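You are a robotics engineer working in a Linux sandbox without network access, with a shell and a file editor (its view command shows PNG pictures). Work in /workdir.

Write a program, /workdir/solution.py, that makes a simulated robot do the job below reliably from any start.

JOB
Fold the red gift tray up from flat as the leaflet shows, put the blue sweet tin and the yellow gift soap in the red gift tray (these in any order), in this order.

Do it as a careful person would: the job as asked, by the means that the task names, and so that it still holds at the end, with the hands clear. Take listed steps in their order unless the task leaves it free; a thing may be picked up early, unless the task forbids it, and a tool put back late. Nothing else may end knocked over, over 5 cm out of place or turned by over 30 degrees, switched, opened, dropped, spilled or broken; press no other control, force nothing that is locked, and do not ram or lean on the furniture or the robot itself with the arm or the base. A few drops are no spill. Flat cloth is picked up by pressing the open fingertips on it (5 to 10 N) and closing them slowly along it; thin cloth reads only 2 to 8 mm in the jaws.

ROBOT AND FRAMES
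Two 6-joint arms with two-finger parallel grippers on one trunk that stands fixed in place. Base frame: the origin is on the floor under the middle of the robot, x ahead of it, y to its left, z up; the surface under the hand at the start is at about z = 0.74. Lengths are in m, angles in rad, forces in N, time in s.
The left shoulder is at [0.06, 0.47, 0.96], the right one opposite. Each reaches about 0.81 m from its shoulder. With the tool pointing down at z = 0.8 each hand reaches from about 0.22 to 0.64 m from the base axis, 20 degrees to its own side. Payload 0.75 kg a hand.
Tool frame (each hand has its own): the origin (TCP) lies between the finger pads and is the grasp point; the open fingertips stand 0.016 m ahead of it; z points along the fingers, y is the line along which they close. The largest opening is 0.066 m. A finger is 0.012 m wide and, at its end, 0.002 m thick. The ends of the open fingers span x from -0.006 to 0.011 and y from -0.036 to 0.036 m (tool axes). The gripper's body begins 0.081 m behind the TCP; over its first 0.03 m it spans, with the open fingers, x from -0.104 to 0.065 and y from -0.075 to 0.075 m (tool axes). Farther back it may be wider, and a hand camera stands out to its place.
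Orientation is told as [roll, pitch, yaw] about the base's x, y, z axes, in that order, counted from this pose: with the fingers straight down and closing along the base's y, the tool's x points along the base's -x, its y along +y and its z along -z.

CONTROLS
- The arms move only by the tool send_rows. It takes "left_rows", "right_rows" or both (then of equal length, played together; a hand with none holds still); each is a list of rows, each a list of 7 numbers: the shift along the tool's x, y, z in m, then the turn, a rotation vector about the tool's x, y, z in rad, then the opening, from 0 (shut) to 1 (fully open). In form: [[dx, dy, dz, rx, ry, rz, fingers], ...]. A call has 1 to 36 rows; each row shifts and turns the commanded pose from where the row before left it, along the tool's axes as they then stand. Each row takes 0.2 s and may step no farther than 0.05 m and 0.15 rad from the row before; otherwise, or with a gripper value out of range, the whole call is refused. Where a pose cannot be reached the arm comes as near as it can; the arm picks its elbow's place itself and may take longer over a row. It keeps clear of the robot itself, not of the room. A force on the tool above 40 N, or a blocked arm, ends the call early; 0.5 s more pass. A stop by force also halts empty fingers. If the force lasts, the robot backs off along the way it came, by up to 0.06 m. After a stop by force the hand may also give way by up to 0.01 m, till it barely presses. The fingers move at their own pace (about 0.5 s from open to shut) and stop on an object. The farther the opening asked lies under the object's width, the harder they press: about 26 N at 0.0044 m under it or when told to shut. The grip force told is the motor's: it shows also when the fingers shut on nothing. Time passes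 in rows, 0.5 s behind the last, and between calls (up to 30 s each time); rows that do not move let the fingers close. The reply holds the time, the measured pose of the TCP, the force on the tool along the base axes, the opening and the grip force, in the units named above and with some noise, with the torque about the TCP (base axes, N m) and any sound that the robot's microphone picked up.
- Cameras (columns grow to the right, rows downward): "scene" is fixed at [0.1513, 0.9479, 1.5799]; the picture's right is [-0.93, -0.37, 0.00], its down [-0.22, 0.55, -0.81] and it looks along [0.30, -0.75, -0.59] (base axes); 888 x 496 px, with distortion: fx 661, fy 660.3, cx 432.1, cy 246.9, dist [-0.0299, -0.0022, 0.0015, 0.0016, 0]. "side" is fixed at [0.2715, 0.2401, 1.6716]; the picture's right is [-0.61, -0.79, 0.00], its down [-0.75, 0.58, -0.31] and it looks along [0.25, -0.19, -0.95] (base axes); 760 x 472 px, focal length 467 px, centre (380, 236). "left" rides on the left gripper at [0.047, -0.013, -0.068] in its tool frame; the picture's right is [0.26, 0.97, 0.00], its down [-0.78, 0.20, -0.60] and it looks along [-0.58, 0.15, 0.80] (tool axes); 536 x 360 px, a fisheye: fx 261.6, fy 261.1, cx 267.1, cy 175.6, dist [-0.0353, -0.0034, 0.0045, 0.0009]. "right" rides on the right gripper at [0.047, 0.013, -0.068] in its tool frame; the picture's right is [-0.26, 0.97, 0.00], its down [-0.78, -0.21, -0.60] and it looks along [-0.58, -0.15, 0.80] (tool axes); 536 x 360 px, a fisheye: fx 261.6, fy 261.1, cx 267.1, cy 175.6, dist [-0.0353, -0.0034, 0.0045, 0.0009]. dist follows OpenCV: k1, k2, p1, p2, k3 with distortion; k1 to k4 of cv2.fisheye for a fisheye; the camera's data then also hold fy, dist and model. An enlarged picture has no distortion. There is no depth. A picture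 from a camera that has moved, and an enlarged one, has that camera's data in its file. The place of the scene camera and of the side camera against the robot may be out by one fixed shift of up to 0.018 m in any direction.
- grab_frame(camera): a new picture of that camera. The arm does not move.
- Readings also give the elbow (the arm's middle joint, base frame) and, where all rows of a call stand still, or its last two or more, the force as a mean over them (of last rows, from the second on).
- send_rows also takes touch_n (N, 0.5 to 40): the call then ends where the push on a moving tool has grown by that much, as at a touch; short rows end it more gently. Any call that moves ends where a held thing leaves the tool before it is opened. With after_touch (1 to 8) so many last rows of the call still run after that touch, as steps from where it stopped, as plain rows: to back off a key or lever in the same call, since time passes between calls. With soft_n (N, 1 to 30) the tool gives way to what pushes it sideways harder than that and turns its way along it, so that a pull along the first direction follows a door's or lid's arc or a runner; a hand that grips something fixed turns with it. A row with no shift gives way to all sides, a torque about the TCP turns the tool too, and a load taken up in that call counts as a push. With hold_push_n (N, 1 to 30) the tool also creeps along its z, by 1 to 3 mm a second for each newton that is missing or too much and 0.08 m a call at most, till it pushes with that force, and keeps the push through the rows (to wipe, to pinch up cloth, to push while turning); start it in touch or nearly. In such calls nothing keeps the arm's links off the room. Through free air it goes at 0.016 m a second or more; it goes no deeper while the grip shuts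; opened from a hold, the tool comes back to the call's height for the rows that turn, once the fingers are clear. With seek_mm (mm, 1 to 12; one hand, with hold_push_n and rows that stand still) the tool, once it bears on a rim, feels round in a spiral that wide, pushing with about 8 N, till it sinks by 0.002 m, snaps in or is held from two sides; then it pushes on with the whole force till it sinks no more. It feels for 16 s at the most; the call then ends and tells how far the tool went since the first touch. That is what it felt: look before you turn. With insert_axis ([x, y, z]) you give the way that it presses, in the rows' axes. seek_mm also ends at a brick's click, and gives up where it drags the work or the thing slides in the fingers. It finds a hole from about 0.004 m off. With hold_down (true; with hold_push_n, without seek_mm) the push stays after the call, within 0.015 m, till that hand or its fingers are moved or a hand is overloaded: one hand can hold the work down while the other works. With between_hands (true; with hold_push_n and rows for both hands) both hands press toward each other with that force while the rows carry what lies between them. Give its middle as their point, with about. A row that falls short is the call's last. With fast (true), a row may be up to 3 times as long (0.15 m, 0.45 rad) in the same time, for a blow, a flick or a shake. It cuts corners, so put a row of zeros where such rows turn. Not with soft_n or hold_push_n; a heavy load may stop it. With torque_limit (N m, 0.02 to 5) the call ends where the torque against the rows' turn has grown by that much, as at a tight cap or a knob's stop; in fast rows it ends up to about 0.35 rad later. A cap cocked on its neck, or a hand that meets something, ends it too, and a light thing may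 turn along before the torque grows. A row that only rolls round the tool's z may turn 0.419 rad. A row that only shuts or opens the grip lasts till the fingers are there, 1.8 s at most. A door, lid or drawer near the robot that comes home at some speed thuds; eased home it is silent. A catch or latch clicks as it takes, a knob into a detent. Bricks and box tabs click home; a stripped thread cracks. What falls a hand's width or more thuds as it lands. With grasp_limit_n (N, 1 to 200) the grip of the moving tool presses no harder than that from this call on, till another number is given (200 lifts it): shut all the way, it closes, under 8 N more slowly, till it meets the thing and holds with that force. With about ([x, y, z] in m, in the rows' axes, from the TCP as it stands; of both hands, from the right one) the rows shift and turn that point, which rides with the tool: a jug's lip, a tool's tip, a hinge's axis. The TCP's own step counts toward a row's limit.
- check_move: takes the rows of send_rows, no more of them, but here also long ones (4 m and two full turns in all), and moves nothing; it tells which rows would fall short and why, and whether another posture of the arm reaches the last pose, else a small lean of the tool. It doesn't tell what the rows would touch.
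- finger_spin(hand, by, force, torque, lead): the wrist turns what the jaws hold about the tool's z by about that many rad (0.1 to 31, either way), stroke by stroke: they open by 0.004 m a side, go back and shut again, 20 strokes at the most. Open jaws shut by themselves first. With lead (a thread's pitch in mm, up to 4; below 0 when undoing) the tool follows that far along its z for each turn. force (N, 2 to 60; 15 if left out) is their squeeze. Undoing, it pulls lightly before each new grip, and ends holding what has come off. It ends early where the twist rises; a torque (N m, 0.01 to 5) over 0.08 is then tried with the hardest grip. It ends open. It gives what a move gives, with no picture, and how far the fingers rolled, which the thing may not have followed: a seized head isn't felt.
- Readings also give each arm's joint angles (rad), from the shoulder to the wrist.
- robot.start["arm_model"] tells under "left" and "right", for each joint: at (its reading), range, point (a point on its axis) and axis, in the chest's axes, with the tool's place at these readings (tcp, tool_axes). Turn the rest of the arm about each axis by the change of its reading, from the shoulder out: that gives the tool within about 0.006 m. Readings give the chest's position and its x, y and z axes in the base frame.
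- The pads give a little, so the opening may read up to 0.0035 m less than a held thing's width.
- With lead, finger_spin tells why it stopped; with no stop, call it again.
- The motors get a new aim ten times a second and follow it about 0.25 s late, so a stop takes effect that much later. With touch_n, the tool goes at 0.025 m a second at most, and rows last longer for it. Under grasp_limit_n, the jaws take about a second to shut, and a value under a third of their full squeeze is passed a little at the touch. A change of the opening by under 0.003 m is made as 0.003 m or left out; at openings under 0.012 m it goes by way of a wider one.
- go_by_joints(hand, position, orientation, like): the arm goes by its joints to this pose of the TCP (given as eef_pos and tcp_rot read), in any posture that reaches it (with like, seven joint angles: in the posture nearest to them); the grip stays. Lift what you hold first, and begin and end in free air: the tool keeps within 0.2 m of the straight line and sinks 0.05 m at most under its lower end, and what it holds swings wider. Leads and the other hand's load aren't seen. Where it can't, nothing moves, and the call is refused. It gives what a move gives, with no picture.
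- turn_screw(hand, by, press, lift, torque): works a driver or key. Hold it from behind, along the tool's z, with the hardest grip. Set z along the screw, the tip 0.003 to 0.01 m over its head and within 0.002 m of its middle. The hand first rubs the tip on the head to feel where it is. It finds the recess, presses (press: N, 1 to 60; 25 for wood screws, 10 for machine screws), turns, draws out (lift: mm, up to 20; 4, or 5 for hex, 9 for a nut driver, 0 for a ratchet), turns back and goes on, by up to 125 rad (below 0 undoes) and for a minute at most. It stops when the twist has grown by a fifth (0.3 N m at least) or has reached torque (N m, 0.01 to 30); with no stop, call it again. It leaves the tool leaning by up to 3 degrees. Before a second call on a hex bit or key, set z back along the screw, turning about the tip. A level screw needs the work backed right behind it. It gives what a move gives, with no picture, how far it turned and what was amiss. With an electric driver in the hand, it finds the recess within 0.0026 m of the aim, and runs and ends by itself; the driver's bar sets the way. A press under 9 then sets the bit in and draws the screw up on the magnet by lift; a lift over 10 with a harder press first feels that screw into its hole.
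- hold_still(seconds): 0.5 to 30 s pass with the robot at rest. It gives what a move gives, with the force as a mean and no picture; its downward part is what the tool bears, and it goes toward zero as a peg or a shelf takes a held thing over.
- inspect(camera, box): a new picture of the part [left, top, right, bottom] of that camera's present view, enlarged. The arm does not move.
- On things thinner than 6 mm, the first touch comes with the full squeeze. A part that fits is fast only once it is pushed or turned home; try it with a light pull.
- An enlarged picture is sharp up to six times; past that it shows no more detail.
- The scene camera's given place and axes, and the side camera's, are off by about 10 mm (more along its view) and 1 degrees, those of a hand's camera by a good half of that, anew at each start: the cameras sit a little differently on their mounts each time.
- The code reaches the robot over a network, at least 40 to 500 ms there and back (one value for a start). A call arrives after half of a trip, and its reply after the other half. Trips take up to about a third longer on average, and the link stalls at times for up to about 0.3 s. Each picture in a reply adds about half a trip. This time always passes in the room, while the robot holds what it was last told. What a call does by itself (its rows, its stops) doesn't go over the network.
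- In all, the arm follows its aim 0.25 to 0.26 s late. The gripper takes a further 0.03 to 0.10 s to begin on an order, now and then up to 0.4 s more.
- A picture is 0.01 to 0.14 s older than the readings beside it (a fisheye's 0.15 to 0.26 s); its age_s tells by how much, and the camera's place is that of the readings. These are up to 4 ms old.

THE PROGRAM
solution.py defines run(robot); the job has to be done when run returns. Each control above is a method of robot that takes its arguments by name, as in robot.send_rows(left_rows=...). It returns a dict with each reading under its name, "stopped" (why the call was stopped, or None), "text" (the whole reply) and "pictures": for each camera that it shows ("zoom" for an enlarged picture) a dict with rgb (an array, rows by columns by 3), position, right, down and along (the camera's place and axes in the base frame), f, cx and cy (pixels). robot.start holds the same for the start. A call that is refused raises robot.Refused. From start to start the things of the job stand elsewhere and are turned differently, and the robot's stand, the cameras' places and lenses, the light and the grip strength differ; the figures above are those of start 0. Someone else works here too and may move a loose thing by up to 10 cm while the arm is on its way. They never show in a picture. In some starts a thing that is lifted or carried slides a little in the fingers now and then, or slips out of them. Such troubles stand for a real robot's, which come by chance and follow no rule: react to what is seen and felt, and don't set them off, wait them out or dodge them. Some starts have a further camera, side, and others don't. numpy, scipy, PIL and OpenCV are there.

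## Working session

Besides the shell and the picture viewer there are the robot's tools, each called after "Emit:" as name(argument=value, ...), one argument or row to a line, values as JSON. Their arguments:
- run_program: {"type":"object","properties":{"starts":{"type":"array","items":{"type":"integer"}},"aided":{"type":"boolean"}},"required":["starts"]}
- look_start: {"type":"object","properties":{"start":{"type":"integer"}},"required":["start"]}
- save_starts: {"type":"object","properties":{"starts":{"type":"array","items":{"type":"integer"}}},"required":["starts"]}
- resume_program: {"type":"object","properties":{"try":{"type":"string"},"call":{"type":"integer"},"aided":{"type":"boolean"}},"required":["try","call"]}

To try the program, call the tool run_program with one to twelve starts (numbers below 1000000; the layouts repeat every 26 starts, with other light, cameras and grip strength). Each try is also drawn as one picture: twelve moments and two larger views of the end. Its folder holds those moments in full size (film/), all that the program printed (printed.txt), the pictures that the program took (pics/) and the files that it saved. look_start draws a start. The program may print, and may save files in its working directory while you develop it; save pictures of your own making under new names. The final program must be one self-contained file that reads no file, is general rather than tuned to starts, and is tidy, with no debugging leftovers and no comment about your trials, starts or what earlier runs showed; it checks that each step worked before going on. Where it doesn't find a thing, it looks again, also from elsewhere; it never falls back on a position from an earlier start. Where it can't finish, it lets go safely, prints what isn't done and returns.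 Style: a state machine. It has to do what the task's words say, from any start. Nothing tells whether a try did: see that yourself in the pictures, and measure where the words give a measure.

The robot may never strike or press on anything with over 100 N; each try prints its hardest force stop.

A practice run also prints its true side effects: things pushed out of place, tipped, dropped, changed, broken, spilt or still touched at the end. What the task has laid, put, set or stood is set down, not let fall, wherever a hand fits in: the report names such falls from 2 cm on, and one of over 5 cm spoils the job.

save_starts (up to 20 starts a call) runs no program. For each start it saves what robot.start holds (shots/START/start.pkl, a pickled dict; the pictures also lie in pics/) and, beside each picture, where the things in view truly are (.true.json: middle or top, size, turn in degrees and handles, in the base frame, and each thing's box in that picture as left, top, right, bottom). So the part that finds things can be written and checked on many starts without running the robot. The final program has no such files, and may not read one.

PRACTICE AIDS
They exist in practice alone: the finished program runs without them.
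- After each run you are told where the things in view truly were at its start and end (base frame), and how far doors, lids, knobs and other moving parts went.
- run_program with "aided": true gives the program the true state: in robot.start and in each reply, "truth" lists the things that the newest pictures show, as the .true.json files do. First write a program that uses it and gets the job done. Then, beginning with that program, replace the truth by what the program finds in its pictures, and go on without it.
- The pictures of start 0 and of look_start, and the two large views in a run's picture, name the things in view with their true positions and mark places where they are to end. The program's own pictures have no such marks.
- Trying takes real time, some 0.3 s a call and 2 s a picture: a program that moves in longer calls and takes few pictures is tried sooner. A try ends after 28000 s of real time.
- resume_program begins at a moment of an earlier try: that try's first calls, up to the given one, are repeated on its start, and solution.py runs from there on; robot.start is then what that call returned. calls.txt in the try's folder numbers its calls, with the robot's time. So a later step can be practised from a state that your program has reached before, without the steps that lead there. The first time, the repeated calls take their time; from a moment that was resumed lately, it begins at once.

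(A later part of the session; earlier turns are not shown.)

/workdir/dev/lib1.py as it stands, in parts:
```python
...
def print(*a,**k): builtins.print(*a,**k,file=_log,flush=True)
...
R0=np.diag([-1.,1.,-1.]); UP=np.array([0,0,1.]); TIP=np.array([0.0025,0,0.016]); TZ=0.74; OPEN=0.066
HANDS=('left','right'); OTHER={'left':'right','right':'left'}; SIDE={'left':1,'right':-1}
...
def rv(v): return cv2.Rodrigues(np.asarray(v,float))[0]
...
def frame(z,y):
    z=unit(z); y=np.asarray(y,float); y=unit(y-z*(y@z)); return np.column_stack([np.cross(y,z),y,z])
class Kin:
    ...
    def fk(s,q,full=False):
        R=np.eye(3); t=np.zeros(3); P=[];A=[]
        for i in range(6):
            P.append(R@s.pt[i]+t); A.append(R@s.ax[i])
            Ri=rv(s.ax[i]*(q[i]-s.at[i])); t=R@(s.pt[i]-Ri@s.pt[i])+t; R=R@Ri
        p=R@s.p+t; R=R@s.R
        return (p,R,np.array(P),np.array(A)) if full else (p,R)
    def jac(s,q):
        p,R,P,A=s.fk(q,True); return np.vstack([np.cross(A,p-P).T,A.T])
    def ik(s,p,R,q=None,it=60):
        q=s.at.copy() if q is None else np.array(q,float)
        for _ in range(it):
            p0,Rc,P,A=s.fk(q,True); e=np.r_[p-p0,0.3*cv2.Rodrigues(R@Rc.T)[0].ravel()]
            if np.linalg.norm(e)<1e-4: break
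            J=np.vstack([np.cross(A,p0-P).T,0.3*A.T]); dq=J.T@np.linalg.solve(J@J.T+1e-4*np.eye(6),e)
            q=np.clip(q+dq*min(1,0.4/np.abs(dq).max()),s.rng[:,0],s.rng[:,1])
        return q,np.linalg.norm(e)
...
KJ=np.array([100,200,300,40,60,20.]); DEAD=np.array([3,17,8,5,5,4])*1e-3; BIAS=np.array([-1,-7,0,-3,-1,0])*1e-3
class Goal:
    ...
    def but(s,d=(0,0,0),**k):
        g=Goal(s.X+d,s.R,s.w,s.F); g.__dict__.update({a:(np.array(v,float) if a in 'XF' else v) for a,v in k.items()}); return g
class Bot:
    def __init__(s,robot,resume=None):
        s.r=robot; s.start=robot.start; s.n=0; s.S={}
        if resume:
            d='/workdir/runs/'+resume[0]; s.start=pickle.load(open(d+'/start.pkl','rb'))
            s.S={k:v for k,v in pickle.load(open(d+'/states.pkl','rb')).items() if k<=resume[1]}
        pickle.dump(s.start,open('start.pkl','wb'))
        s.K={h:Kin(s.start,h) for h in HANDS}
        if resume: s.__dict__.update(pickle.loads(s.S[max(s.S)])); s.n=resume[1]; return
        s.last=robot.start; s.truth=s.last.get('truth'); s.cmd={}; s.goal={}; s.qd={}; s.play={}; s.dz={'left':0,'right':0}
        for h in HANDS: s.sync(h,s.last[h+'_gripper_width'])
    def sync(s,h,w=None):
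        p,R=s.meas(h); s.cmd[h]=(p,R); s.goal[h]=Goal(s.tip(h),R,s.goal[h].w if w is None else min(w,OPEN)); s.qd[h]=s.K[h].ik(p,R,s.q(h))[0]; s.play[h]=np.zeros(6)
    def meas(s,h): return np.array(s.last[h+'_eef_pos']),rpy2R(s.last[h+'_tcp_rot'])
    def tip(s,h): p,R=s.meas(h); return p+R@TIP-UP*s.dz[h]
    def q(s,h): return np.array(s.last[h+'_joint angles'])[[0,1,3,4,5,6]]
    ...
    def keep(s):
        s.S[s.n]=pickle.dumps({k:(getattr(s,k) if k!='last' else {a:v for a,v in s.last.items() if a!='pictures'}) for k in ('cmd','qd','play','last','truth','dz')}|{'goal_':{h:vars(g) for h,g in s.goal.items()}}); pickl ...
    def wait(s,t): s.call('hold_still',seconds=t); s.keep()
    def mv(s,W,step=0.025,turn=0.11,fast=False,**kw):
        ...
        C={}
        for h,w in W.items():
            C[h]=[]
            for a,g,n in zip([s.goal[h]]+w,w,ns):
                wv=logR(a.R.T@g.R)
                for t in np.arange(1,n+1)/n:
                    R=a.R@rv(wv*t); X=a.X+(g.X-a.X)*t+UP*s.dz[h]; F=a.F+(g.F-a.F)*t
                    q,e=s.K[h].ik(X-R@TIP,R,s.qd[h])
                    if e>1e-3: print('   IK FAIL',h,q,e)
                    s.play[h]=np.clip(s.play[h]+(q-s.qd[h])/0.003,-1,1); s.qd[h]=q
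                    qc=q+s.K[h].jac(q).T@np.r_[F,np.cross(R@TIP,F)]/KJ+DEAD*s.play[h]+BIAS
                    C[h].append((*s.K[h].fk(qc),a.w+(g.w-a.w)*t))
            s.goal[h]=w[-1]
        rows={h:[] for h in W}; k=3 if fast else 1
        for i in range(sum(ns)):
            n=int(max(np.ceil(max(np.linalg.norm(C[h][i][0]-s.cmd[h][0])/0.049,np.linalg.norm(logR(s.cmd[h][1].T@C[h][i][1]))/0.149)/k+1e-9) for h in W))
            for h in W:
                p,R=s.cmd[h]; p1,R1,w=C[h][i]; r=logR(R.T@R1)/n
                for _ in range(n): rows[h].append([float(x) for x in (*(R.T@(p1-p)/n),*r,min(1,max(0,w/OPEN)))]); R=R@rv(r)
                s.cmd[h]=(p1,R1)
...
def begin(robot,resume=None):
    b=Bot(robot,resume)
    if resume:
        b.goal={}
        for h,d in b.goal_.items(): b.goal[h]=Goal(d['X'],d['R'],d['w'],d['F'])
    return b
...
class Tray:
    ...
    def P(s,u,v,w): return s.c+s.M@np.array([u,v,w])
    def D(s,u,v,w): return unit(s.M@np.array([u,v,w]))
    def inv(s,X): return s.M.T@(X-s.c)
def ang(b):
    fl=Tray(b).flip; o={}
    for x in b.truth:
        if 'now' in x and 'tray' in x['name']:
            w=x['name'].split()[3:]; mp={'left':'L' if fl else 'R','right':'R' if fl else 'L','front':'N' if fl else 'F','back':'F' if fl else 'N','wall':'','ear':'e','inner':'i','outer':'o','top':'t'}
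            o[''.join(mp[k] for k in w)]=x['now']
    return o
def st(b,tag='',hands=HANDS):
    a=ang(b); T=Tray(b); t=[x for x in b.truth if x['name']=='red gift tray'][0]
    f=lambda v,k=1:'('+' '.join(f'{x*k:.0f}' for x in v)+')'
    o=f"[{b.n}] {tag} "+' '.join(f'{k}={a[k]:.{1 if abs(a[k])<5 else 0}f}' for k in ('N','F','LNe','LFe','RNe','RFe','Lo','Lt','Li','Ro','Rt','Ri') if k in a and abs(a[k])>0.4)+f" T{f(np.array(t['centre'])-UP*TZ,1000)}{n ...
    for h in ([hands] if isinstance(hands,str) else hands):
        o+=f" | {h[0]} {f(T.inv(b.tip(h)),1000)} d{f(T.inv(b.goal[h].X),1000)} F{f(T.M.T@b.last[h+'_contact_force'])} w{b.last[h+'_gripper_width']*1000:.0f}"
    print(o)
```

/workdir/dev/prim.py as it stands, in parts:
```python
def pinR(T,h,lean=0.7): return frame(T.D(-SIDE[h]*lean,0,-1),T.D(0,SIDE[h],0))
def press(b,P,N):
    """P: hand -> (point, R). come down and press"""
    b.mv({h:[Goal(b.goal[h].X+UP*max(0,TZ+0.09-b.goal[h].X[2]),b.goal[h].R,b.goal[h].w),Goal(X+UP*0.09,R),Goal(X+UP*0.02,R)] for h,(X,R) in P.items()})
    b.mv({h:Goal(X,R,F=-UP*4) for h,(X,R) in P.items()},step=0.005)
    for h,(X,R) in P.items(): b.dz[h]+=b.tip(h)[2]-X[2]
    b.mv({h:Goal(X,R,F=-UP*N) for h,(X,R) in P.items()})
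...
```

Emit:
run_program(
  starts=[4],
  aided=true,
)

```text
start 4: the program ran to its end; ended at 311 s after 82 calls; force stops 0; side effects: none; picture: runs/019_start4/film.png
truly, at the start (base frame, m): red gift tray middle [0.444, -0.026, 0.741], turned -85.0 degrees; blue sweet tin middle [0.352, 0.346, 0.76], turned 5.0 degrees; red gift tray inside top [0.448, -0.025, 0.742], turned -85.0 degrees; yellow gift soap middle [0.5, -0.3, 0.756], turned 172.0 degrees; red gift tray left inner wall middle [0.427, 0.162, 0.741], turned to 0.0 degrees (shut 90.0, open 0.0); red gift tray left wall top middle [0.429, 0.134, 0.741], turned to 0.0 degrees (shut 90.0, open 0.0); red gift tray left outer wall middle [0.432, 0.106, 0.741], turned to 0.0 degrees (shut 90.0, open 0.0); red gift tray left front ear middle [0.336, 0.1, 0.741], turned to 0.0 degrees (shut 90.0, open 0.0); red gift tray left back ear middle [0.527, 0.118, 0.741], turned to 0.0 degrees (shut 90.0, open 0.0); red gift tray right front ear middle [0.361, -0.169, 0.741], turned to 0.0 degrees (shut 90.0, open 0.0); red gift tray front wall middle [0.347, -0.034, 0.741], turned to 0.0 degrees (shut 90.0, open 0.0); red gift tray right outer wall middle [0.456, -0.157, 0.741], turned to 0.0 degrees (shut 90.0, open 0.0); red gift tray right wall top middle [0.459, -0.185, 0.741], turned to 0.0 degrees (shut 90.0, open 0.0); red gift tray right inner wall middle [0.462, -0.213, 0.741], turned to 0.0 degrees (shut 90.0, open 0.0); red gift tray back wall middle [0.541, -0.017, 0.741], turned to 0.0 degrees (shut 90.0, open 0.0); red gift tray right back ear middle [0.552, -0.151, 0.741], turned to 0.0 degrees (shut 90.0, open 0.0)
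truly, at the end (base frame, m): red gift tray middle [0.397, 0.004, 0.741], turned -87.0 degrees; blue sweet tin middle [0.352, 0.346, 0.76], turned 5.0 degrees; red gift tray inside top [0.401, 0.005, 0.742], turned -87.0 degrees; yellow gift soap middle [0.5, -0.3, 0.756], turned 172.0 degrees; red gift tray front wall middle [0.3, -0.001, 0.741], turned to 0.1 degrees (shut 90.0, open 0.0); red gift tray right front ear middle [0.309, -0.136, 0.741], turned to 0.0 degrees (shut 90.0, open 0.0); red gift tray right outer wall middle [0.404, -0.127, 0.741], turned to 0.0 degrees (shut 90.0, open 0.0); red gift tray right wall top middle [0.406, -0.156, 0.741], turned to 0.0 degrees (shut 90.0, open 0.0); red gift tray back wall middle [0.494, 0.01, 0.741], turned to 0.0 degrees (shut 90.0, open 0.0); red gift tray left front ear middle [0.294, 0.134, 0.741], turned to 0.0 degrees (shut 90.0, open 0.0); red gift tray left outer wall middle [0.39, 0.136, 0.741], turned to 0.0 degrees (shut 90.0, open 0.0); red gift tray right inner wall middle [0.407, -0.184, 0.741], turned to -0.0 degrees (shut 90.0, open 0.0); red gift tray right back ear middle [0.5, -0.125, 0.741], turned to 0.0 degrees (shut 90.0, open 0.0); red gift tray left wall top middle [0.388, 0.164, 0.741], turned to 0.0 degrees (shut 90.0, open 0.0); red gift tray left inner wall middle [0.387, 0.192, 0.741], turned to -0.0 degrees (shut 90.0, open 0.0); red gift tray left back ear middle [0.485, 0.144, 0.741], turned to 0.0 degrees (shut 90.0, open 0.0)
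truly, parts that move: red gift tray left inner wall turns from 90 (shut) to 0 (open) degrees: 0 at the start, 0 to 0 on the way, -0 at the end; red gift tray left wall top turns from 90 (shut) to 0 (open) degrees: 0 at the start, 0 to 0 on the way, 0 at the end; red gift tray left outer wall turns from 90 (shut) to 0 (open) degrees: 0 at the start, 0 to 0.2 on the way, 0 at the end; red gift tray left front ear turns from 90 (shut) to 0 (open) degrees: 0 at the start, 0 to 0 on the way, 0 at the end; red gift tray left back ear turns from 90 (shut) to 0 (open) degrees: 0 at the start, 0 to 0.1 on the way, 0 at the end; red gift tray right front ear turns from 90 (shut) to 0 (open) degrees: 0 at the start, 0 to 0.1 on the way, 0 at the end; red gift tray front wall turns from 90 (shut) to 0 (open) degrees: 0 at the start, 0 to 0.2 on the way, 0.1 at the end; red gift tray right outer wall turns from 90 (shut) to 0 (open) degrees: 0 at the start, 0 to 0 on the way, 0 at the end
```

```bash
cd /workdir; cat $(ls -d runs/* | tail -1)/log.txt | cut -c1-260
```

```text
every row is in reach
[4] pressed  T(445 -26 1)5/0 | l (86 0 3) d(85 -1 2) F(-2 1 2) w0 | r (-84 -4 2) d(-85 -1 2) F(1 2 1) w0
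[5] dragged  T(444 -6 1)4/0 | l (88 -0 3) d(91 2 2) F(-9 7 2) w0 | r (-84 -5 2) d(-79 -10 2) F(1 9 2) w0
[6] up  T(443 -4 1)4/0 | l (91 4 87) d(89 3 90) F(-2 1 -5) w0 | r (-81 -11 88) d(-81 -9 90) F(-2 -2 -6) w0
[9] pin  T(444 -5 1)4/0 | l (-38 48 2) d(-39 49 2) F(-8 6 13) w0
[11] down  T(444 -5 1)4/0 | r (-44 -106 2) d(-41 -104 4) F(-0 1 9) w66
[12] push  T(447 -4 1)4/0 | r (-45 -89 4) d(-42 -93 4) F(-6 -12 10) w66
[13] flick  T(449 -3 1)5/0 | r (-50 -66 44) d(-45 -74 44) F(-2 -2 -6) w66
[15] down  T(449 -3 1)5/0 | r (-44 -106 4) d(-41 -104 4) F(-1 1 12) w66
[16] push  T(452 -2 1)6/0 | r (-44 -90 4) d(-41 -94 4) F(-7 -15 8) w66
[17] flick  T(454 -2 1)6/0 | r (-49 -65 44) d(-44 -73 44) F(-2 -2 -6) w66
[19] down  T(454 -2 1)6/0 | r (-44 -107 4) d(-42 -104 4) F(-4 -3 10) w66
[20] push  T(457 -1 1)7/0 | r (-45 -90 4) d(-41 -94 4) F(-2 -11 4) w66
[21] flick  T(458 -1 1)7/0 | r (-52 -64 44) d(-46 -72 44) F(-2 -2 -5) w66
[23] down  T(458 -1 1)7/0 | r (-43 -105 4) d(-42 -104 4) F(-3 -3 11) w66
[24] push  T(460 0 1)7/0 | r (-47 -88 4) d(-43 -92 4) F(-8 -17 6) w66
[25] flick  T(462 0 1)8/0 | r (-53 -65 41) d(-46 -73 44) F(-2 -2 -6) w66
[26] 90  T(463 0 1)8/0 | r (-41 -60 43) d(-42 -54 43) F(-13 -20 2) w40
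[27] 135  T(469 6 1)8/0 | r (-33 -51 36) d(-46 -37 33) F(-13 -31 8) w30
[28] back  T(470 6 1)9/0 | r (-47 -76 28) d(-47 -78 32) F(8 10 -4) w66
[29] 5s  T(469 5 1)9/0 | r (-46 -76 29) d(-46 -77 32) F(5 7 -4) w66
[30] 135  T(471 7 1)9/0 | r (-34 -53 35) d(-46 -40 33) F(-13 -31 7) w30
[31] held 5  T(471 7 1)9/0 | r (-33 -52 35) d(-46 -40 33) F(-8 -24 6) w30
[32] back  T(471 6 1)9/0 | r (-47 -79 29) d(-47 -79 32) F(9 11 -3) w66
[33] 5s  T(469 4 1)9/0 | r (-45 -77 30) d(-45 -76 32) F(7 8 -4) w66
[34] 135  T(471 6 1)9/0 | r (-33 -53 35) d(-45 -40 33) F(-12 -30 7) w30
[35] held 10  T(471 7 1)9/0 | r (-33 -51 35) d(-46 -40 33) F(-8 -23 7) w30
[36] back  T(470 5 1)9/0 | r (-45 -77 29) d(-46 -78 32) F(8 10 -4) w66
[37] 5s  T(469 4 1)9/0 | r (-45 -77 29) d(-45 -76 32) F(6 8 -4) w66
[38] 135  T(471 6 1)9/0 | r (-33 -53 36) d(-45 -40 33) F(-13 -31 7) w30
[39] held 30  T(472 6 1)9/0 | r (-32 -51 36) d(-45 -41 33) F(-4 -19 8) w30
[40] back  T(470 4 1)9/0 | r (-46 -77 29) d(-45 -77 32) F(9 11 -4) w66
[41] 5s  T(469 3 1)9/0 | r (-45 -76 30) d(-44 -76 32) F(5 9 -5) w66
[42] 30s  T(468 2 1)9/0 | r (-43 -75 35) d(-43 -75 32) F(2 2 -2) w66
[43] 60s  T(467 1 1)9/0 | r (-41 -73 38) d(-42 -74 32) F(1 1 -2) w66
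[47] pressed  T(464 -2 1)9/0 | l (86 -3 2) d(84 -1 2) F(7 -5 15) w0 | r (-85 -1 2) d(-86 -1 2) F(2 3 8) w0
[48] dragged  T(400 0 1)3/0 | l (89 -11 2) d(86 -16 2) F(-5 8 -1) w0 | r (-86 -20 2) d(-84 -24 2) F(3 9 1) w0
[49] up  T(399 0 1)3/0 | l (86 -15 88) d(86 -15 90) F(-0 -1 -5) w0 | r (-83 -25 90) d(-84 -23 90) F(-1 -1 -5) w0
[52] pin  T(400 -2 1)3/0 | l (-37 -52 2) d(-38 -51 2) F(-1 -2 14) w0
   IK FAIL right [ 0.6799  1.2217  0.0349  0.2708  1.7646 -0.9001] 0.014054612612103976
   IK FAIL right [ 0.6799  1.2217  0.1009  0.2719  1.661  -0.9257] 0.02857729925535309
   IK FAIL right [ 0.6799  1.2217  0.2045  0.2708  1.5848 -0.9499] 0.09515506703162706
   IK FAIL right [ 0.6799  1.2217  0.2097  0.2709  1.54   -0.9617] 0.07845922403184735
   EXTRA ['right hand out of reach, approached as far as the arm can: row 9 (row 9: the arm is stretched; short by 0.01 m and 0.017 rad)']
   IK FAIL right [ 0.6792  1.2217  0.2928  0.2677  1.5372 -0.9597] 0.0049293804426870915
   IK FAIL right [ 0.6792  1.2217  0.2848  0.268   1.5364 -0.9601] 0.013336290786343784
   IK FAIL right [ 0.6793  1.2217  0.2787  0.2683  1.5347 -0.9609] 0.02107109603747867
   IK FAIL right [ 0.6794  1.2217  0.274   0.2685  1.5325 -0.9617] 0.028343448723743392
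   IK FAIL right [ 0.6794  1.2217  0.2702  0.2688  1.5297 -0.9627] 0.0352854459685388
   IK FAIL right [ 0.6795  1.2217  0.2671  0.2691  1.5267 -0.9638] 0.04198404762528119
   IK FAIL right [ 0.6795  1.2217  0.2645  0.2694  1.5234 -0.965 ] 0.04849860525465637
   IK FAIL right [ 0.6796  1.2217  0.2623  0.2697  1.5199 -0.9662] 0.05487087674389854
   IK FAIL right [ 0.6796  1.2217  0.2605  0.27    1.5163 -0.9675] 0.061131014039064124
   IK FAIL right [ 0.6797  1.2217  0.259   0.2703  1.5125 -0.9688] 0.06730128313680793
   IK FAIL right [ 0.6797  1.2217  0.2576  0.2706  1.5087 -0.9701] 0.07339845326335043
   IK FAIL right [ 0.6798  1.2217  0.2564  0.271   1.5048 -0.9715] 0.07943699074070515
   IK FAIL right [ 0.6799  1.2217  0.2586  0.2713  1.4995 -0.9732] 0.08662411212488606
   IK FAIL right [ 0.6799  1.2217  0.2746  0.2718  1.4891 -0.9768] 0.09982133998059753
[54] down  T(400 -2 1)3/0 | r (-41 109 37) d(-41 104 4) F(12 18 -3) w66
   IK FAIL right [ 0.6833  1.2217  0.2248  0.2707  1.5617 -0.9525] 0.06279931675463177
   IK FAIL right [ 0.6867  1.2217  0.2795  0.2707  1.5357 -0.9566] 0.0438213479877409
   IK FAIL right [ 0.6901  1.2217  0.3593  0.2712  1.4962 -0.9642] 0.01621821957762306
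[55] push  T(400 -2 1)3/0 | r (-32 66 -16) d(-41 90 4) F(-3 -4 -3) w66
[56] flick  T(400 -2 1)3/0 | r (-27 36 14) d(-32 47 24) F(15 17 -2) w66
   IK FAIL right [ 0.7029  1.2155  0.1233  0.2735  1.7442 -0.8808] 0.003830142221569628
   IK FAIL right [ 0.6799  1.2175  0.1233  0.2684  1.7481 -0.9052] 0.0235207415693607
   IK FAIL right [ 0.6799  1.2217  0.1416  0.2676  1.703  -0.9176] 0.0196563596320659
   IK FAIL right [ 0.6799  1.2217  0.0349  0.2724  1.7584 -0.8998] 0.009417476527922759
   IK FAIL right [ 0.6799  1.2217  0.1064  0.2717  1.647  -0.9326] 0.11067679958956499
   IK FAIL right [ 0.6799  1.2217  0.0574  0.2704  1.6539 -0.9292] 0.035989471449144016
   IK FAIL right [ 0.6799  1.2217  0.162   0.271   1.6041 -0.9447] 0.10231337881080695
   IK FAIL right [ 0.6799  1.2217  0.1242  0.2706  1.6067 -0.9424] 0.05413142294472226
[58] down  T(400 -2 1)3/0 | r (-39 114 75) d(-41 104 4) F(-6 -9 0) w66
   IK FAIL right [ 0.6832  1.2217  0.0349  0.2715  1.7709 -0.8949] 0.013732993499368632
   IK FAIL right [ 0.6866  1.2217  0.0349  0.2735  1.7797 -0.8879] 0.009068062094738424
   IK FAIL right [ 0.6901  1.2217  0.0679  0.2733  1.7441 -0.8939] 0.005741322766851123
   IK FAIL right [ 0.6936  1.1978  0.219   0.2717  1.6716 -0.9107] 0.002517542430933696
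   IK FAIL right [ 0.6936  1.1978  0.219   0.2717  1.6716 -0.9107] 0.002517557462681857
   IK FAIL right [ 0.6936  1.1978  0.219   0.2717  1.6716 -0.9107] 0.002517557462932518
[59] push  T(400 -2 1)3/0 | r (-30 71 7) d(-41 90 4) F(-5 -7 0) w66
[60] flick  T(400 -2 1)3/0 | r (-26 42 36) d(-30 52 47) F(16 19 1) w66
   IK FAIL right [ 0.7243  0.9116  0.5068  0.2641  1.6566 -0.8832] 0.012264761216629432
   IK FAIL right [ 0.7015  0.9148  0.5068  0.2612  1.6563 -0.9073] 0.022933278310599197
   IK FAIL right [ 0.6795  0.918   0.5068  0.2584  1.6549 -0.9305] 0.03383289416496212
   IK FAIL right [ 0.6796  0.956   0.5068  0.2601  1.6206 -0.9391] 0.02720397822896385
   IK FAIL right [ 0.6797  0.9948  0.5068  0.2619  1.5852 -0.9482] 0.021478773198406107
   IK FAIL right [ 0.6798  1.0309  0.5068  0.2636  1.5487 -0.9578] 0.01641739870000677
   IK FAIL right [ 0.6798  1.0371  0.5068  0.264   1.5412 -0.9598] 0.017632802668141438
   IK FAIL right [ 0.6798  1.0441  0.5068  0.2643  1.5337 -0.9618] 0.02047666623915
   IK FAIL right [ 0.6798  1.052   0.5068  0.2647  1.5262 -0.9637] 0.02439165515992723
[62] down  T(400 -2 1)3/0 | r (-56 90 -6) d(-41 104 4) F(-3 -4 2) w66
   IK FAIL right [ 0.6832  1.1634  0.3274  0.2667  1.6038 -0.9408] 0.0536203883014907
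   IK FAIL right [ 0.6867  1.2007  0.2485  0.27    1.6441 -0.9262] 0.05738471922731419
   IK FAIL right [ 0.6901  1.1927  0.2635  0.2704  1.6352 -0.9247] 0.029156209780825428
   IK FAIL right [ 0.6936  1.2217  0.1966  0.2716  1.6689 -0.912 ] 0.002689131324708859
   IK FAIL right [ 0.6936  1.2217  0.1966  0.2716  1.6689 -0.912 ] 0.0026891313247087625
   IK FAIL right [ 0.6936  1.2217  0.1966  0.2716  1.6689 -0.912 ] 0.0026891313247088904
[63] push  T(400 -2 1)3/0 | r (-29 68 -6) d(-41 90 4) F(-7 -8 0) w66
[64] flick  T(400 -2 1)3/0 | r (-24 39 24) d(-29 49 34) F(16 18 1) w66
   IK FAIL right [ 0.7272  0.9815  0.3965  0.2681  1.6977 -0.8689] 0.008069559453580726
   IK FAIL right [ 0.703   0.9659  0.4349  0.2629  1.6815 -0.9001] 0.020936393391816695
   IK FAIL right [ 0.6797  0.9692  0.4349  0.2597  1.6812 -0.9248] 0.032612544161100286
   IK FAIL right [ 0.6798  1.0074  0.4349  0.2613  1.646  -0.9335] 0.026222896311789562
   IK FAIL right [ 0.6798  1.038   0.4349  0.2628  1.6095 -0.9428] 0.022548010426920326
   IK FAIL right [ 0.6799  1.0762  0.4349  0.2646  1.5727 -0.9524] 0.04176050817314816
   IK FAIL right [ 0.6799  1.0872  0.4349  0.265   1.5653 -0.9543] 0.04686791490811181
   IK FAIL right [ 0.6799  1.1     0.4349  0.2655  1.558  -0.9562] 0.05213709187324828
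   IK FAIL right [ 0.6799  1.1214  0.4136  0.2656  1.561  -0.9555] 0.05620289517827713
[66] down  T(400 -2 1)3/0 | r (-53 94 -9) d(-41 104 4) F(-12 -18 -0) w66
   IK FAIL right [ 0.6832  1.2217  0.2459  0.2697  1.6262 -0.9347] 0.07103651748461852
   IK FAIL right [ 0.6867  1.2217  0.2436  0.2704  1.627  -0.9308] 0.05463742199791048
   IK FAIL right [ 0.6901  1.2217  0.2001  0.2713  1.6464 -0.9215] 0.015909212944096005
[67] push  T(400 -2 1)3/0 | r (-28 68 -9) d(-41 90 4) F(4 6 1) w66
[68] flick  T(400 -2 1)3/0 | r (-22 39 20) d(-28 50 30) F(16 17 -1) w66
[69] 90  T(400 -2 1)3/0 | r (-43 54 34) d(-41 53 43) F(14 20 -1) w40
[70] 145  T(400 -2 1)3/0 | r (-43 25 18) d(-40 24 27) F(12 16 -1) w30
[71] held 2  T(400 -2 1)3/0 | r (-42 24 19) d(-40 24 27) F(11 13 -2) w30
[72] back  T(400 -2 1)3/0 | r (-43 68 27) d(-41 68 32) F(-14 -18 -2) w66
[73] 5s  T(400 -2 1)3/0 | r (-43 69 28) d(-41 68 32) F(-10 -13 -1) w66
[74] 145  T(400 -2 1)3/0 | r (-42 25 19) d(-40 24 27) F(13 15 -1) w30
[75] held 20  T(400 -2 1)3/0 | r (-41 24 23) d(-40 24 27) F(5 5 -2) w30
[76] back  T(400 -2 1)3/0 | r (-43 68 29) d(-41 68 32) F(-14 -19 -2) w66
[77] 5s  T(400 -2 1)3/0 | r (-43 70 29) d(-41 68 32) F(-8 -12 -0) w66
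[78] 155  T(400 -2 1)3/0 | r (-43 20 13) d(-40 21 22) F(12 15 -2) w30
[79] held 20  T(400 -2 1)3/0 | r (-42 19 16) d(-40 21 22) F(6 8 -1) w30
[80] back  T(400 -2 1)3/0 | r (-44 68 28) d(-41 68 32) F(-14 -18 -2) w66
[81] 5s  T(400 -2 1)3/0 | r (-44 69 28) d(-41 68 32) F(-9 -13 -0) w66
[82] end  T(397 4 1)3/0 | l (-33 -55 54) d(-44 -50 90) F(1 -0 -5) w0 | r (-51 72 86) d(-47 71 90) F(-11 -17 -3) w66
```

```bash
cd /workdir/dev; python - <<'EOF'
s=open('lib1.py').read()
s=s.replace("""                    s.play[h]=np.clip(s.play[h]+(q-s.qd[h])/0.003,-1,1); s.qd[h]=q
                    qc=q+s.K[h].jac(q).T@np.r_[F,np.cross(R@TIP,F)]/KJ+DEAD*s.play[h]+BIAS
""","""                    qn=q+s.K[h].jac(q).T@np.r_[F,np.cross(R@TIP,F)]/KJ
                    s.play[h]=np.clip(s.play[h]+(qn-s.qn[h])/0.003,-1,1); s.qd[h]=q; s.qn[h]=qn
                    qc=qn+DEAD*s.play[h]+BIAS
""").replace("s.qd={}; s.play","s.qd={}; s.qn={}; s.play").replace("s.play[h]=np.zeros(6)","s.qn[h]=s.qd[h]; s.play[h]=np.zeros(6)").replace("('cmd','qd','play'","('cmd','qd','qn','play'")
s=s.replace("if e>1e-3: print('   IK FAIL',h,q,e)","if e>1e-3: raise RuntimeError(f'IK FAIL {h} {X} {q} {e}')")
open('lib1.py','w').write(s)
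EOF
cat > e9.py <<'EOF'
def run(robot):
    b=begin(robot); h='right'; T=Tray(b); U=-0.04
    press(b,{'left':(T.P(U,0.055,0.002),pinR(T,'left',0.8))},20); st(b,'pin','left')
    for lean,ul,N,dn in ((0.1,0.25,8,3),(0.1,0,3,3),(0.1,0,6,3),(0.1,0,10,3),(0.2,0,6,3),(0.1,0.1,6,3),(0.1,-0.1,6,3),(0.05,0,6,3),(0.1,0,6,10),(0.3,0,6,3),(0.1,0,6,3)):
        T=Tray(b); o=-T.v; E=T.P(U,-0.123,0); R=frame(-o*lean+T.u*ul-UP,-T.v); finger=1
        def rd():
            p,Rm=b.meas(h); x=T.inv(b.tip(h)+Rm[:,1]*0.033)*1000; x[1]-=T.inv(Tray(b).c)[1]*1000
            return f"{ang(b)['N']:.1f}@({x[0]:.1f} {x[1]:.1f} {x[2]:.1f})"
        b.mv({h:[Goal(E+o*0.014+UP*0.03,R,OPEN,finger=finger),Goal(E+o*0.014+UP*0.01,R,OPEN,finger=finger)]})
        b.mv({h:Goal(E+o*0.014,R,OPEN,-UP*dn,finger)},step=0.005)
        b.dz[h]+=b.tip(h)[2]-b.goal[h].X[2]; L=[rd()]
        b.mv({h:[Goal(E,R,OPEN,-UP*dn,finger),Goal(E,R,OPEN,-UP*dn-o*N,finger)]},step=0.004); L.append(rd())
        g=b.goal[h]=b.goal[h].but(X=b.tip(h))
        b.mv({h:g.but(F=-o*N)}); L.append(rd())
        b.mv({h:g.but(UP*0.006,F=-o*N)}); L.append(rd())
        b.wait(0.5); L.append(rd()); b.wait(2); L.append(rd())
        b.mv({h:[g.but(UP*0.006+o*0.01,F=(0,0,0)),g.but(UP*0.02+o*0.014,F=(0,0,0))]}); L.append(f"{ang(b)['N']:.1f}")
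        print(lean,ul,N,dn,f'dz{b.dz[h]*1000:.1f}',*L,(T.inv(Tray(b).c)*1000).round(1))
EOF
cat lib1.py prim.py e9.py > ../solution.py
```

```text
(no output)
```

Emit:
run_program(
  starts=[4],
  aided=true,
)

```text
start 4: the program ran to its end; ended at 122 s after 91 calls; force stops 0; side effects: gift tray is still touched; picture: runs/020_start4/film.png
truly, at the start (base frame, m): red gift tray middle [0.444, -0.026, 0.741], turned -85.0 degrees; blue sweet tin middle [0.352, 0.346, 0.76], turned 5.0 degrees; red gift tray inside top [0.448, -0.025, 0.742], turned -85.0 degrees; yellow gift soap middle [0.5, -0.3, 0.756], turned 172.0 degrees; red gift tray left inner wall middle [0.427, 0.162, 0.741], turned to 0.0 degrees (shut 90.0, open 0.0); red gift tray left wall top middle [0.429, 0.134, 0.741], turned to 0.0 degrees (shut 90.0, open 0.0); red gift tray left outer wall middle [0.432, 0.106, 0.741], turned to 0.0 degrees (shut 90.0, open 0.0); red gift tray left front ear middle [0.336, 0.1, 0.741], turned to 0.0 degrees (shut 90.0, open 0.0); red gift tray left back ear middle [0.527, 0.118, 0.741], turned to 0.0 degrees (shut 90.0, open 0.0); red gift tray right front ear middle [0.361, -0.169, 0.741], turned to 0.0 degrees (shut 90.0, open 0.0); red gift tray front wall middle [0.347, -0.034, 0.741], turned to 0.0 degrees (shut 90.0, open 0.0); red gift tray right outer wall middle [0.456, -0.157, 0.741], turned to 0.0 degrees (shut 90.0, open 0.0); red gift tray right wall top middle [0.459, -0.185, 0.741], turned to 0.0 degrees (shut 90.0, open 0.0); red gift tray right inner wall middle [0.462, -0.213, 0.741], turned to 0.0 degrees (shut 90.0, open 0.0); red gift tray back wall middle [0.541, -0.017, 0.741], turned to 0.0 degrees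 (shut 90.0, open 0.0); red gift tray right back ear middle [0.552, -0.151, 0.741], turned to 0.0 degrees (shut 90.0, open 0.0)
truly, at the end (base frame, m): red gift tray middle [0.458, -0.014, 0.741], turned -83.0 degrees; blue sweet tin middle [0.352, 0.346, 0.76], turned 5.0 degrees; red gift tray inside top [0.462, -0.013, 0.742], turned -83.0 degrees; yellow gift soap middle [0.5, -0.3, 0.756], turned 172.0 degrees; red gift tray front wall middle [0.362, -0.026, 0.741], turned to 0.6 degrees (shut 90.0, open 0.0); red gift tray back wall middle [0.555, -0.002, 0.741], turned to 0.1 degrees (shut 90.0, open 0.0); red gift tray right front ear middle [0.381, -0.16, 0.741], turned to 0.0 degrees (shut 90.0, open 0.0); red gift tray right outer wall middle [0.475, -0.145, 0.741], turned to 0.0 degrees (shut 90.0, open 0.0); red gift tray right back ear middle [0.57, -0.136, 0.741], turned to 0.1 degrees (shut 90.0, open 0.0); red gift tray right wall top middle [0.479, -0.173, 0.741], turned to -0.0 degrees (shut 90.0, open 0.0); red gift tray right inner wall middle [0.482, -0.201, 0.741], turned to -0.0 degrees (shut 90.0, open 0.0); red gift tray left outer wall middle [0.442, 0.117, 0.741], turned to 0.2 degrees (shut 90.0, open 0.0); red gift tray left back ear middle [0.536, 0.132, 0.741], turned to 0.1 degrees (shut 90.0, open 0.0); red gift tray left front ear middle [0.346, 0.108, 0.741], turned to 0.0 degrees (shut 90.0, open 0.0); red gift tray left wall top middle [0.438, 0.145, 0.741], turned to -0.0 degrees (shut 90.0, open 0.0); red gift tray left inner wall middle [0.434, 0.173, 0.741], turned to 0.0 degrees (shut 90.0, open 0.0)
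truly, parts that move: red gift tray left inner wall turns from 90 (shut) to 0 (open) degrees: 0 at the start, 0 to 0 on the way, 0 at the end; red gift tray left wall top turns from 90 (shut) to 0 (open) degrees: 0 at the start, 0 to 0 on the way, -0 at the end; red gift tray left outer wall turns from 90 (shut) to 0 (open) degrees: 0 at the start, 0 to 0.2 on the way, 0.2 at the end; red gift tray left front ear turns from 90 (shut) to 0 (open) degrees: 0 at the start, 0 to 0.1 on the way, 0 at the end; red gift tray left back ear turns from 90 (shut) to 0 (open) degrees: 0 at the start, 0 to 0.1 on the way, 0.1 at the end; red gift tray right front ear turns from 90 (shut) to 0 (open) degrees: 0 at the start, 0 to 0 on the way, 0 at the end; red gift tray front wall turns from 90 (shut) to 0 (open) degrees: 0 at the start, 0 to 5.6 on the way, 0.6 at the end; red gift tray right outer wall turns from 90 (shut) to 0 (open) degrees: 0 at the start, 0 to 0.1 on the way, 0 at the end
```

```bash
cd /workdir; cat $(ls -d runs/* | tail -1)/log.txt | cut -c1-260
```

```text
   EXTRA ['left hand out of reach, approached as far as the arm can: row 3 (row 3: joint 2 at its end (1 is at the shoulder); short by 0.017 m and 0.035 rad)']
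[3] pin  T(442 -22 1)5/0 | l (-40 58 1) d(-40 58 1) F(-22 18 19) w0
0.1 0.25 8 3 dz1.6 0.0@(-40.3 -138.1 0.1) -0.0@(-45.4 -106.2 4.5) -0.0@(-50.8 -86.7 13.7) -0.0@(-52.1 -87.0 14.9) -0.0@(-52.0 -86.7 15.3) -0.0@(-51.6 -86.3 16.3) -0.0 [2.  0.2 0. ]
0.1 0 3 3 dz-0.1 -0.0@(-43.9 -139.2 0.1) -0.0@(-41.7 -122.3 0.1) 0.1@(-41.6 -122.4 0.3) 1.1@(-43.0 -122.5 1.7) 1.1@(-43.3 -122.3 2.1) 0.6@(-46.7 -116.4 4.7) 0.6 [0. 0. 0.]
0.1 0 6 3 dz-0.2 0.6@(-40.3 -137.7 0.1) 0.7@(-41.3 -122.6 0.4) 2.5@(-40.3 -122.3 2.1) 3.8@(-40.0 -122.4 3.4) 4.5@(-40.2 -122.4 4.0) 5.6@(-40.3 -123.1 5.0) 0.5 [1.6 4.2 0. ]
0.1 0 10 3 dz-0.1 0.5@(-40.3 -138.1 0.1) 0.0@(-42.4 -121.3 1.1) 0.8@(-51.8 -99.1 7.9) 0.8@(-52.4 -99.1 9.5) 0.8@(-52.1 -98.7 9.8) 0.8@(-51.6 -98.0 11.1) 0.8 [2.1 8.3 0. ]
0.2 0 6 3 dz0.1 0.8@(-41.4 -137.6 -0.1) 0.8@(-40.7 -122.1 1.3) 0.9@(-40.5 -122.0 1.5) 1.8@(-42.7 -121.6 3.2) 2.4@(-42.7 -121.5 3.8) 3.5@(-42.8 -121.2 4.5) 0.9 [0. 0. 0.]
0.1 0.1 6 3 dz0.7 0.9@(-42.5 -139.1 0.2) 0.9@(-41.9 -121.4 1.3) 0.9@(-41.4 -122.3 1.6) 1.5@(-41.6 -121.8 3.1) 1.9@(-41.6 -121.7 3.5) 2.9@(-41.7 -121.8 4.2) 0.9 [-0.1  1.   0. ]
0.1 -0.1 6 3 dz0.4 0.9@(-42.9 -138.7 -0.0) 0.8@(-38.4 -122.4 1.4) 0.3@(-42.8 -106.2 6.2) 0.3@(-43.6 -106.7 7.7) 0.3@(-43.4 -106.4 8.1) 0.3@(-43.0 -105.9 9.1) 0.3 [0. 0. 0.]
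0.05 0 6 3 dz-0.3 0.3@(-39.2 -137.1 0.0) 0.4@(-40.9 -122.4 1.0) 1.4@(-39.8 -121.7 2.0) 2.3@(-40.7 -122.7 3.0) 1.0@(-48.6 -111.2 5.9) 1.0@(-47.8 -109.9 7.3) 1.0 [0.7 2.1 0. ]
0.1 0 6 10 dz-0.3 1.0@(-41.8 -136.0 0.2) 0.9@(-42.5 -122.5 0.2) 0.9@(-42.3 -122.2 0.3) 1.4@(-42.1 -122.2 0.7) 2.1@(-41.8 -121.9 1.6) 3.2@(-42.1 -121.7 2.5) 0.9 [0. 0. 0.]
0.3 0 6 3 dz0.3 0.9@(-40.3 -137.2 -0.0) 0.9@(-40.3 -121.5 1.1) 1.1@(-39.6 -122.4 1.7) 2.9@(-39.9 -122.2 3.6) 3.4@(-39.9 -122.2 4.1) 4.5@(-39.8 -122.0 5.1) 0.7 [-0.1  1.   0. ]
0.1 0 6 3 dz-0.4 0.7@(-43.1 -138.9 0.4) 0.6@(-43.7 -107.5 4.1) 0.6@(-48.3 -93.1 7.9) 0.6@(-49.8 -93.7 11.2) 0.6@(-49.7 -93.5 11.7) 0.6@(-49.3 -92.8 13.0) 0.6 [0. 0. 0.]
```

```bash
cd /workdir/dev; cat > coll.py <<'EOF'
from scipy.spatial import cKDTree
def _box(x,y,z,d=0.008):
    g=np.meshgrid(*[np.linspace(a,c,int(np.ceil((c-a)/d))+1) for a,c in (x,y,z)],indexing='ij'); P=np.stack([a.ravel() for a in g],1)
    return P[np.any([np.isclose(P[:,i],e) for i,r in enumerate((x,y,z)) for e in r],0)]
_BODY=np.vstack([_box((-0.022,0.022),(-0.075,0.075),(-0.10,-0.072)),_box((0.03,0.065),(-0.03,0.03),(-0.10,-0.06)),_box((-0.104,-0.02),(-0.028,0.028),(-0.14,-0.085)),_box((-0.035,0.035),(-0.04,0.04),(-0.22,-0.10))])
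_FING=np.array([(0.0025+sx*(0.006+0.29*min(d,0.065)),y,0.016-d) for d in np.linspace(0,0.088,15) for sx in (-1,0,1) for y in (0.087*d,0.002+min(0.47*d,0.03))])
def hand_pts(K,q,w):
    p,R,P,A=K.fk(q,True); f=_FING+[0,w/2,0]
    return np.vstack([f,f*[1,-1,1],_BODY])@R.T+p, P[2]+np.linspace(0,1,12)[:,None]*(P[4]-P[2])
def clearance(K,q,w):
    (a,fa),(c,fc)=[hand_pts(K[h],q[h],w[h]) for h in HANDS]; ta=cKDTree(a); tc=cKDTree(c)
    return min(ta.query(c)[0].min(),ta.query(fc)[0].min()-0.045,tc.query(fa)[0].min()-0.045)
EOF
cat > t2.py <<'EOF'
from lib1 import *
exec(open('coll.py').read())
import json
S=pickle.load(open('../shots/4/start.pkl','rb')); K={h:Kin(S,h) for h in HANDS}
print=builtins.print
print(K['left'].rng.T,K['right'].rng.T,K['left'].pt,K['left'].ax,K['left'].p)
for s in range(26):
    S=pickle.load(open(f'../shots/{s}/start.pkl','rb')); t=json.load(open(f'../shots/{s}/pics/000_scene.true.json'))
    t=t['things'] if isinstance(t,dict) and 'things' in t else t
    d={x['name']:x for x in t}
    print(s,np.array(S['chest position']),Kin(S,'left').pt[1],*[(np.array(d[k]['centre']),d[k]['yaw']) if k in d else None for k in ('red gift tray','blue sweet tin','yellow gift soap')])
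EOF
python t2.py
```

```text
[[-3.0543 -1.8151  0.0349 -3.0543 -1.8326 -3.0543]
 [ 3.0543  1.2217  3.1067  3.0543  2.1991  3.0543]] [[-3.0543 -1.8151  0.0349 -3.0543 -1.8326 -3.0543]
 [ 3.0543  1.2217  3.1067  3.0543  2.1991  3.0543]] [[0.06   0.4699 0.912 ]
 [0.06   0.4699 0.96  ]
 [0.1572 0.3816 1.2362]
 [0.3043 0.248  1.2134]
 [0.3778 0.1812 1.202 ]
 [0.3768 0.182  1.0973]] [[ 0.      0.     -1.    ]
 [ 0.6724  0.7402  0.    ]
 [ 0.6724  0.7402  0.    ]
 [-0.7353  0.6681  0.1139]
 [ 0.6724  0.7402 -0.0006]
 [ 0.0101 -0.0084  0.9999]] [0.3759 0.1828 1.0023]
0 [-0.     -0.0001  0.96  ] [0.06   0.4699 0.96  ] (array([0.483, 0.043, 0.741]), 62.0) (array([0.573, 0.367, 0.76 ]), 164.0) (array([ 0.567, -0.242,  0.756]), -6.0)
1 [0.   0.   0.96] [0.06 0.47 0.96] (array([0.446, 0.099, 0.741]), 52.0) (array([0.534, 0.347, 0.76 ]), -130.0) (array([ 0.546, -0.254,  0.756]), -120.0)
2 [-0.0001 -0.0001  0.9599] [0.0599 0.4699 0.9599] (array([ 0.494, -0.047,  0.741]), -66.0) (array([0.491, 0.455, 0.76 ]), -33.0) (array([ 0.352, -0.235,  0.756]), 67.0)
3 [0.     0.0001 0.9601] [0.06   0.4701 0.9601] (array([0.461, 0.009, 0.741]), 65.0) (array([0.555, 0.299, 0.76 ]), 159.0) (array([ 0.382, -0.34 ,  0.756]), -49.0)
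4 [-0.     -0.0001  0.96  ] [0.06   0.4699 0.96  ] (array([ 0.444, -0.026,  0.741]), -85.0) (array([0.352, 0.346, 0.76 ]), 5.0) (array([ 0.5  , -0.3  ,  0.756]), 172.0)
5 [ 0.0002 -0.      0.9601] [0.0602 0.47   0.9601] (array([0.389, 0.203, 0.741]), 93.0) (array([0.663, 0.253, 0.76 ]), 23.0) (array([ 0.488, -0.236,  0.756]), 95.0)
6 [ 0.0001 -0.0001  0.9601] [0.0601 0.4699 0.9601] (array([0.441, 0.051, 0.741]), -99.0) (array([0.336, 0.292, 0.76 ]), 19.0) (array([ 0.6  , -0.286,  0.756]), 18.0)
7 [ 0.     -0.0001  0.9598] [0.06   0.4699 0.9598] (array([0.448, 0.026, 0.741]), 64.0) (array([0.605, 0.329, 0.76 ]), -43.0) (array([ 0.438, -0.288,  0.756]), 120.0)
8 [0.0002 0.     0.9599] [0.0602 0.47   0.9599] (array([0.419, 0.028, 0.741]), 112.0) (array([0.679, 0.221, 0.76 ]), 138.0) (array([ 0.561, -0.246,  0.756]), -50.0)
9 [-0.     -0.      0.9601] [0.06   0.47   0.9601] (array([0.512, 0.01 , 0.741]), 97.0) (array([0.377, 0.364, 0.76 ]), -96.0) (array([ 0.574, -0.252,  0.756]), -165.0)
10 [-0.0001 -0.0001  0.9601] [0.0599 0.4699 0.9601] (array([0.468, 0.002, 0.741]), -63.0) (array([0.47 , 0.285, 0.76 ]), 39.0) (array([ 0.65 , -0.247,  0.756]), -147.0)
11 [0.0002 0.     0.96  ] [0.0602 0.47   0.96  ] (array([0.457, 0.044, 0.741]), -112.0) (array([0.377, 0.342, 0.76 ]), -78.0) (array([ 0.423, -0.266,  0.756]), -122.0)
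12 [-0.0001  0.      0.9599] [0.0599 0.47   0.9599] (array([0.51 , 0.026, 0.741]), -111.0) (array([0.564, 0.328, 0.76 ]), -2.0) (array([ 0.491, -0.285,  0.756]), -112.0)
13 [ 0.0001 -0.0001  0.96  ] [0.0601 0.4699 0.96  ] (array([0.415, 0.046, 0.741]), 86.0) (array([0.499, 0.298, 0.76 ]), 179.0) (array([ 0.445, -0.271,  0.756]), 46.0)
14 [0.     0.0001 0.9599] [0.06   0.4701 0.9599] (array([ 0.493, -0.024,  0.741]), 87.0) (array([0.584, 0.344, 0.76 ]), 151.0) (array([ 0.573, -0.347,  0.756]), 106.0)
15 [-0.      0.      0.9598] [0.06   0.47   0.9598] (array([ 0.423, -0.059,  0.741]), 74.0) (array([0.38 , 0.304, 0.76 ]), 111.0) (array([ 0.556, -0.272,  0.756]), 45.0)
16 [ 0.     -0.0001  0.96  ] [0.06   0.4699 0.96  ] (array([0.378, 0.065, 0.741]), -79.0) (array([0.32, 0.31, 0.76]), 40.0) (array([ 0.533, -0.311,  0.756]), -126.0)
17 [-0.0001  0.0001  0.96  ] [0.0599 0.4701 0.96  ] (array([ 0.392, -0.025,  0.741]), 64.0) (array([0.639, 0.362, 0.76 ]), 29.0) (array([ 0.583, -0.303,  0.756]), -17.0)
18 [ 0.     -0.0001  0.96  ] [0.06   0.4699 0.96  ] (array([ 0.496, -0.023,  0.741]), -99.0) (array([0.486, 0.326, 0.76 ]), -68.0) (array([ 0.374, -0.319,  0.756]), 101.0)
19 [-0.      0.0002  0.9599] [0.06   0.4702 0.9599] (array([0.443, 0.082, 0.741]), -120.0) (array([0.425, 0.378, 0.76 ]), 69.0) (array([ 0.454, -0.305,  0.756]), 8.0)
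20 [-0.0001  0.0001  0.9599] [0.0599 0.4701 0.9599] (array([ 0.435, -0.052,  0.741]), -108.0) (array([0.473, 0.297, 0.76 ]), 161.0) (array([ 0.55 , -0.261,  0.756]), 65.0)
21 [0.0001 0.     0.9598] [0.0601 0.47   0.9598] (array([ 0.458, -0.027,  0.741]), 78.0) (array([0.501, 0.298, 0.76 ]), -115.0) (array([ 0.572, -0.307,  0.756]), -117.0)
22 [-0.      0.0001  0.9599] [0.06   0.4701 0.9599] (array([0.43 , 0.105, 0.741]), 102.0) (array([0.422, 0.409, 0.76 ]), -16.0) (array([ 0.392, -0.262,  0.756]), 162.0)
23 [ 0.0002 -0.      0.96  ] [0.0602 0.47   0.96  ] (array([0.464, 0.036, 0.741]), 103.0) (array([0.606, 0.354, 0.76 ]), 102.0) (array([ 0.452, -0.261,  0.756]), -130.0)
24 [-0.      0.0001  0.9598] [0.06   0.4701 0.9598] (array([0.432, 0.044, 0.741]), 98.0) (array([0.612, 0.344, 0.76 ]), -50.0) (array([ 0.473, -0.312,  0.756]), 78.0)
25 [0.0002 0.0001 0.96  ] [0.0602 0.4701 0.96  ] (array([ 0.464, -0.035,  0.741]), 77.0) (array([0.528, 0.317, 0.76 ]), -15.0) (array([ 0.53 , -0.327,  0.756]), 93.0)
```

```bash
cd /workdir/dev; cat > t3.py <<'EOF'
from lib1 import *
exec(open('coll.py').read())
S=pickle.load(open('../shots/4/start.pkl','rb')); K={h:Kin(S,h) for h in HANDS}
print=builtins.print
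def sol(h,g):
    q,e=K[h].ik(g.X-g.R@TIP,g.R,K[h].ik(g.X+UP*0.1,R0)[0],200)
    qn=q+K[h].jac(q).T@np.r_[g.F,np.cross(g.R@TIP,g.F)]/KJ
    return q,e,qn[1]+0.01
h,p='left','right'
for s,xc,yc,U in ((-1,0.44,0.0,0.02),(-1,0.44,0.06,-0.04),(1,0.365,0.0,0.085),(1,0.365,0.06,0.06)):
    T=Tray(c=(xc,yc),u=(0,1,0)); o=T.v*s; finger=s*SIDE[h]; W=[]
    Rf=lambda ul:frame(-o*0.1-T.u*SIDE[h]*ul-UP,T.v*SIDE[h])
    W.append(Goal(T.P(U,s*0.137,0),Rf(0),OPEN,-UP*10,finger))
    for a,rho,w,ul in ((60,0.048,0.06,0),(90,0.04,0.04,0.1),(120,0.04,0.03,0.2),(145,0.04,0.03,0.25)):
        a=np.radians(a); W.append(Goal(T.P(U,s*(0.071+rho*np.cos(a)+0.002*np.sin(a)),rho*np.sin(a)-0.002*np.cos(a)+0.001),Rf(ul),w,finger=finger))
    Q=[sol(h,g) for g in W]; print('wall',s,xc,yc,U,'work q2',[round(x[2],2) for x in Q],[round(x[1],3) for x in Q],Q[0][0])
    res=[]
    for lean in (0.6,0.8,1.0):
      for az in (-0.5,0,0.5):
        for yaw in np.radians([-90,-45,0,45,90]):
            d=T.D(np.cos(az),np.sin(az),0); R=frame(d*lean-UP,rv(UP*yaw)@T.u)
            g=Goal(T.P(U,-s*(0.05 if s<0 else 0.035),0.002),R,0,-UP*20); q,e,q2=sol(p,g)
            if e>1e-3 or q2>1.2: continue
            P=hand_pts(K[p],q,0)[0]; low=P[len(_FING)*2:,2].min()-TZ
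            c=[clearance(K,{h:x[0],p:q},{h:w.w,p:0}) for x,w in zip(Q,W)]
            res.append((round(min(c)*1000),lean,az,round(np.degrees(yaw)),round(q2,2),round(low*1000),q.round(1)))
    for r in sorted(res,key=lambda r:-r[0])[:7]: print('   ',*r)
EOF
python t3.py
```

```text
wall -1 0.44 0.0 0.02 work q2 [np.float64(0.88), np.float64(0.85), np.float64(0.81), np.float64(0.8), np.float64(0.83)] [np.float64(0.0), np.float64(0.0), np.float64(0.0), np.float64(0.0), np.float64(0.0)] [ 1.0586  0.8428  1.2797 -0.1055  0.9734 -0.4553]
wall -1 0.44 0.06 -0.04 work q2 [np.float64(0.88), np.float64(0.85), np.float64(0.81), np.float64(0.8), np.float64(0.83)] [np.float64(0.0), np.float64(0.0), np.float64(0.0), np.float64(0.0), np.float64(0.0)] [ 1.0586  0.8428  1.2797 -0.1055  0.9734 -0.4553]
wall 1 0.365 0.0 0.085 work q2 [np.float64(1.12), np.float64(0.9), np.float64(0.81), np.float64(0.74), np.float64(0.72)] [np.float64(0.0), np.float64(0.0), np.float64(0.0), np.float64(0.0), np.float64(0.0)] [ 0.7327  1.0838  0.7911  0.0679  1.3418 -0.8566]
wall 1 0.365 0.06 0.06 work q2 [np.float64(1.01), np.float64(0.81), np.float64(0.73), np.float64(0.67), np.float64(0.65)] [np.float64(0.0), np.float64(0.0), np.float64(0.0), np.float64(0.0), np.float64(0.0)] [ 0.6859  0.9761  1.0092  0.0662  1.2347 -0.9098]
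```

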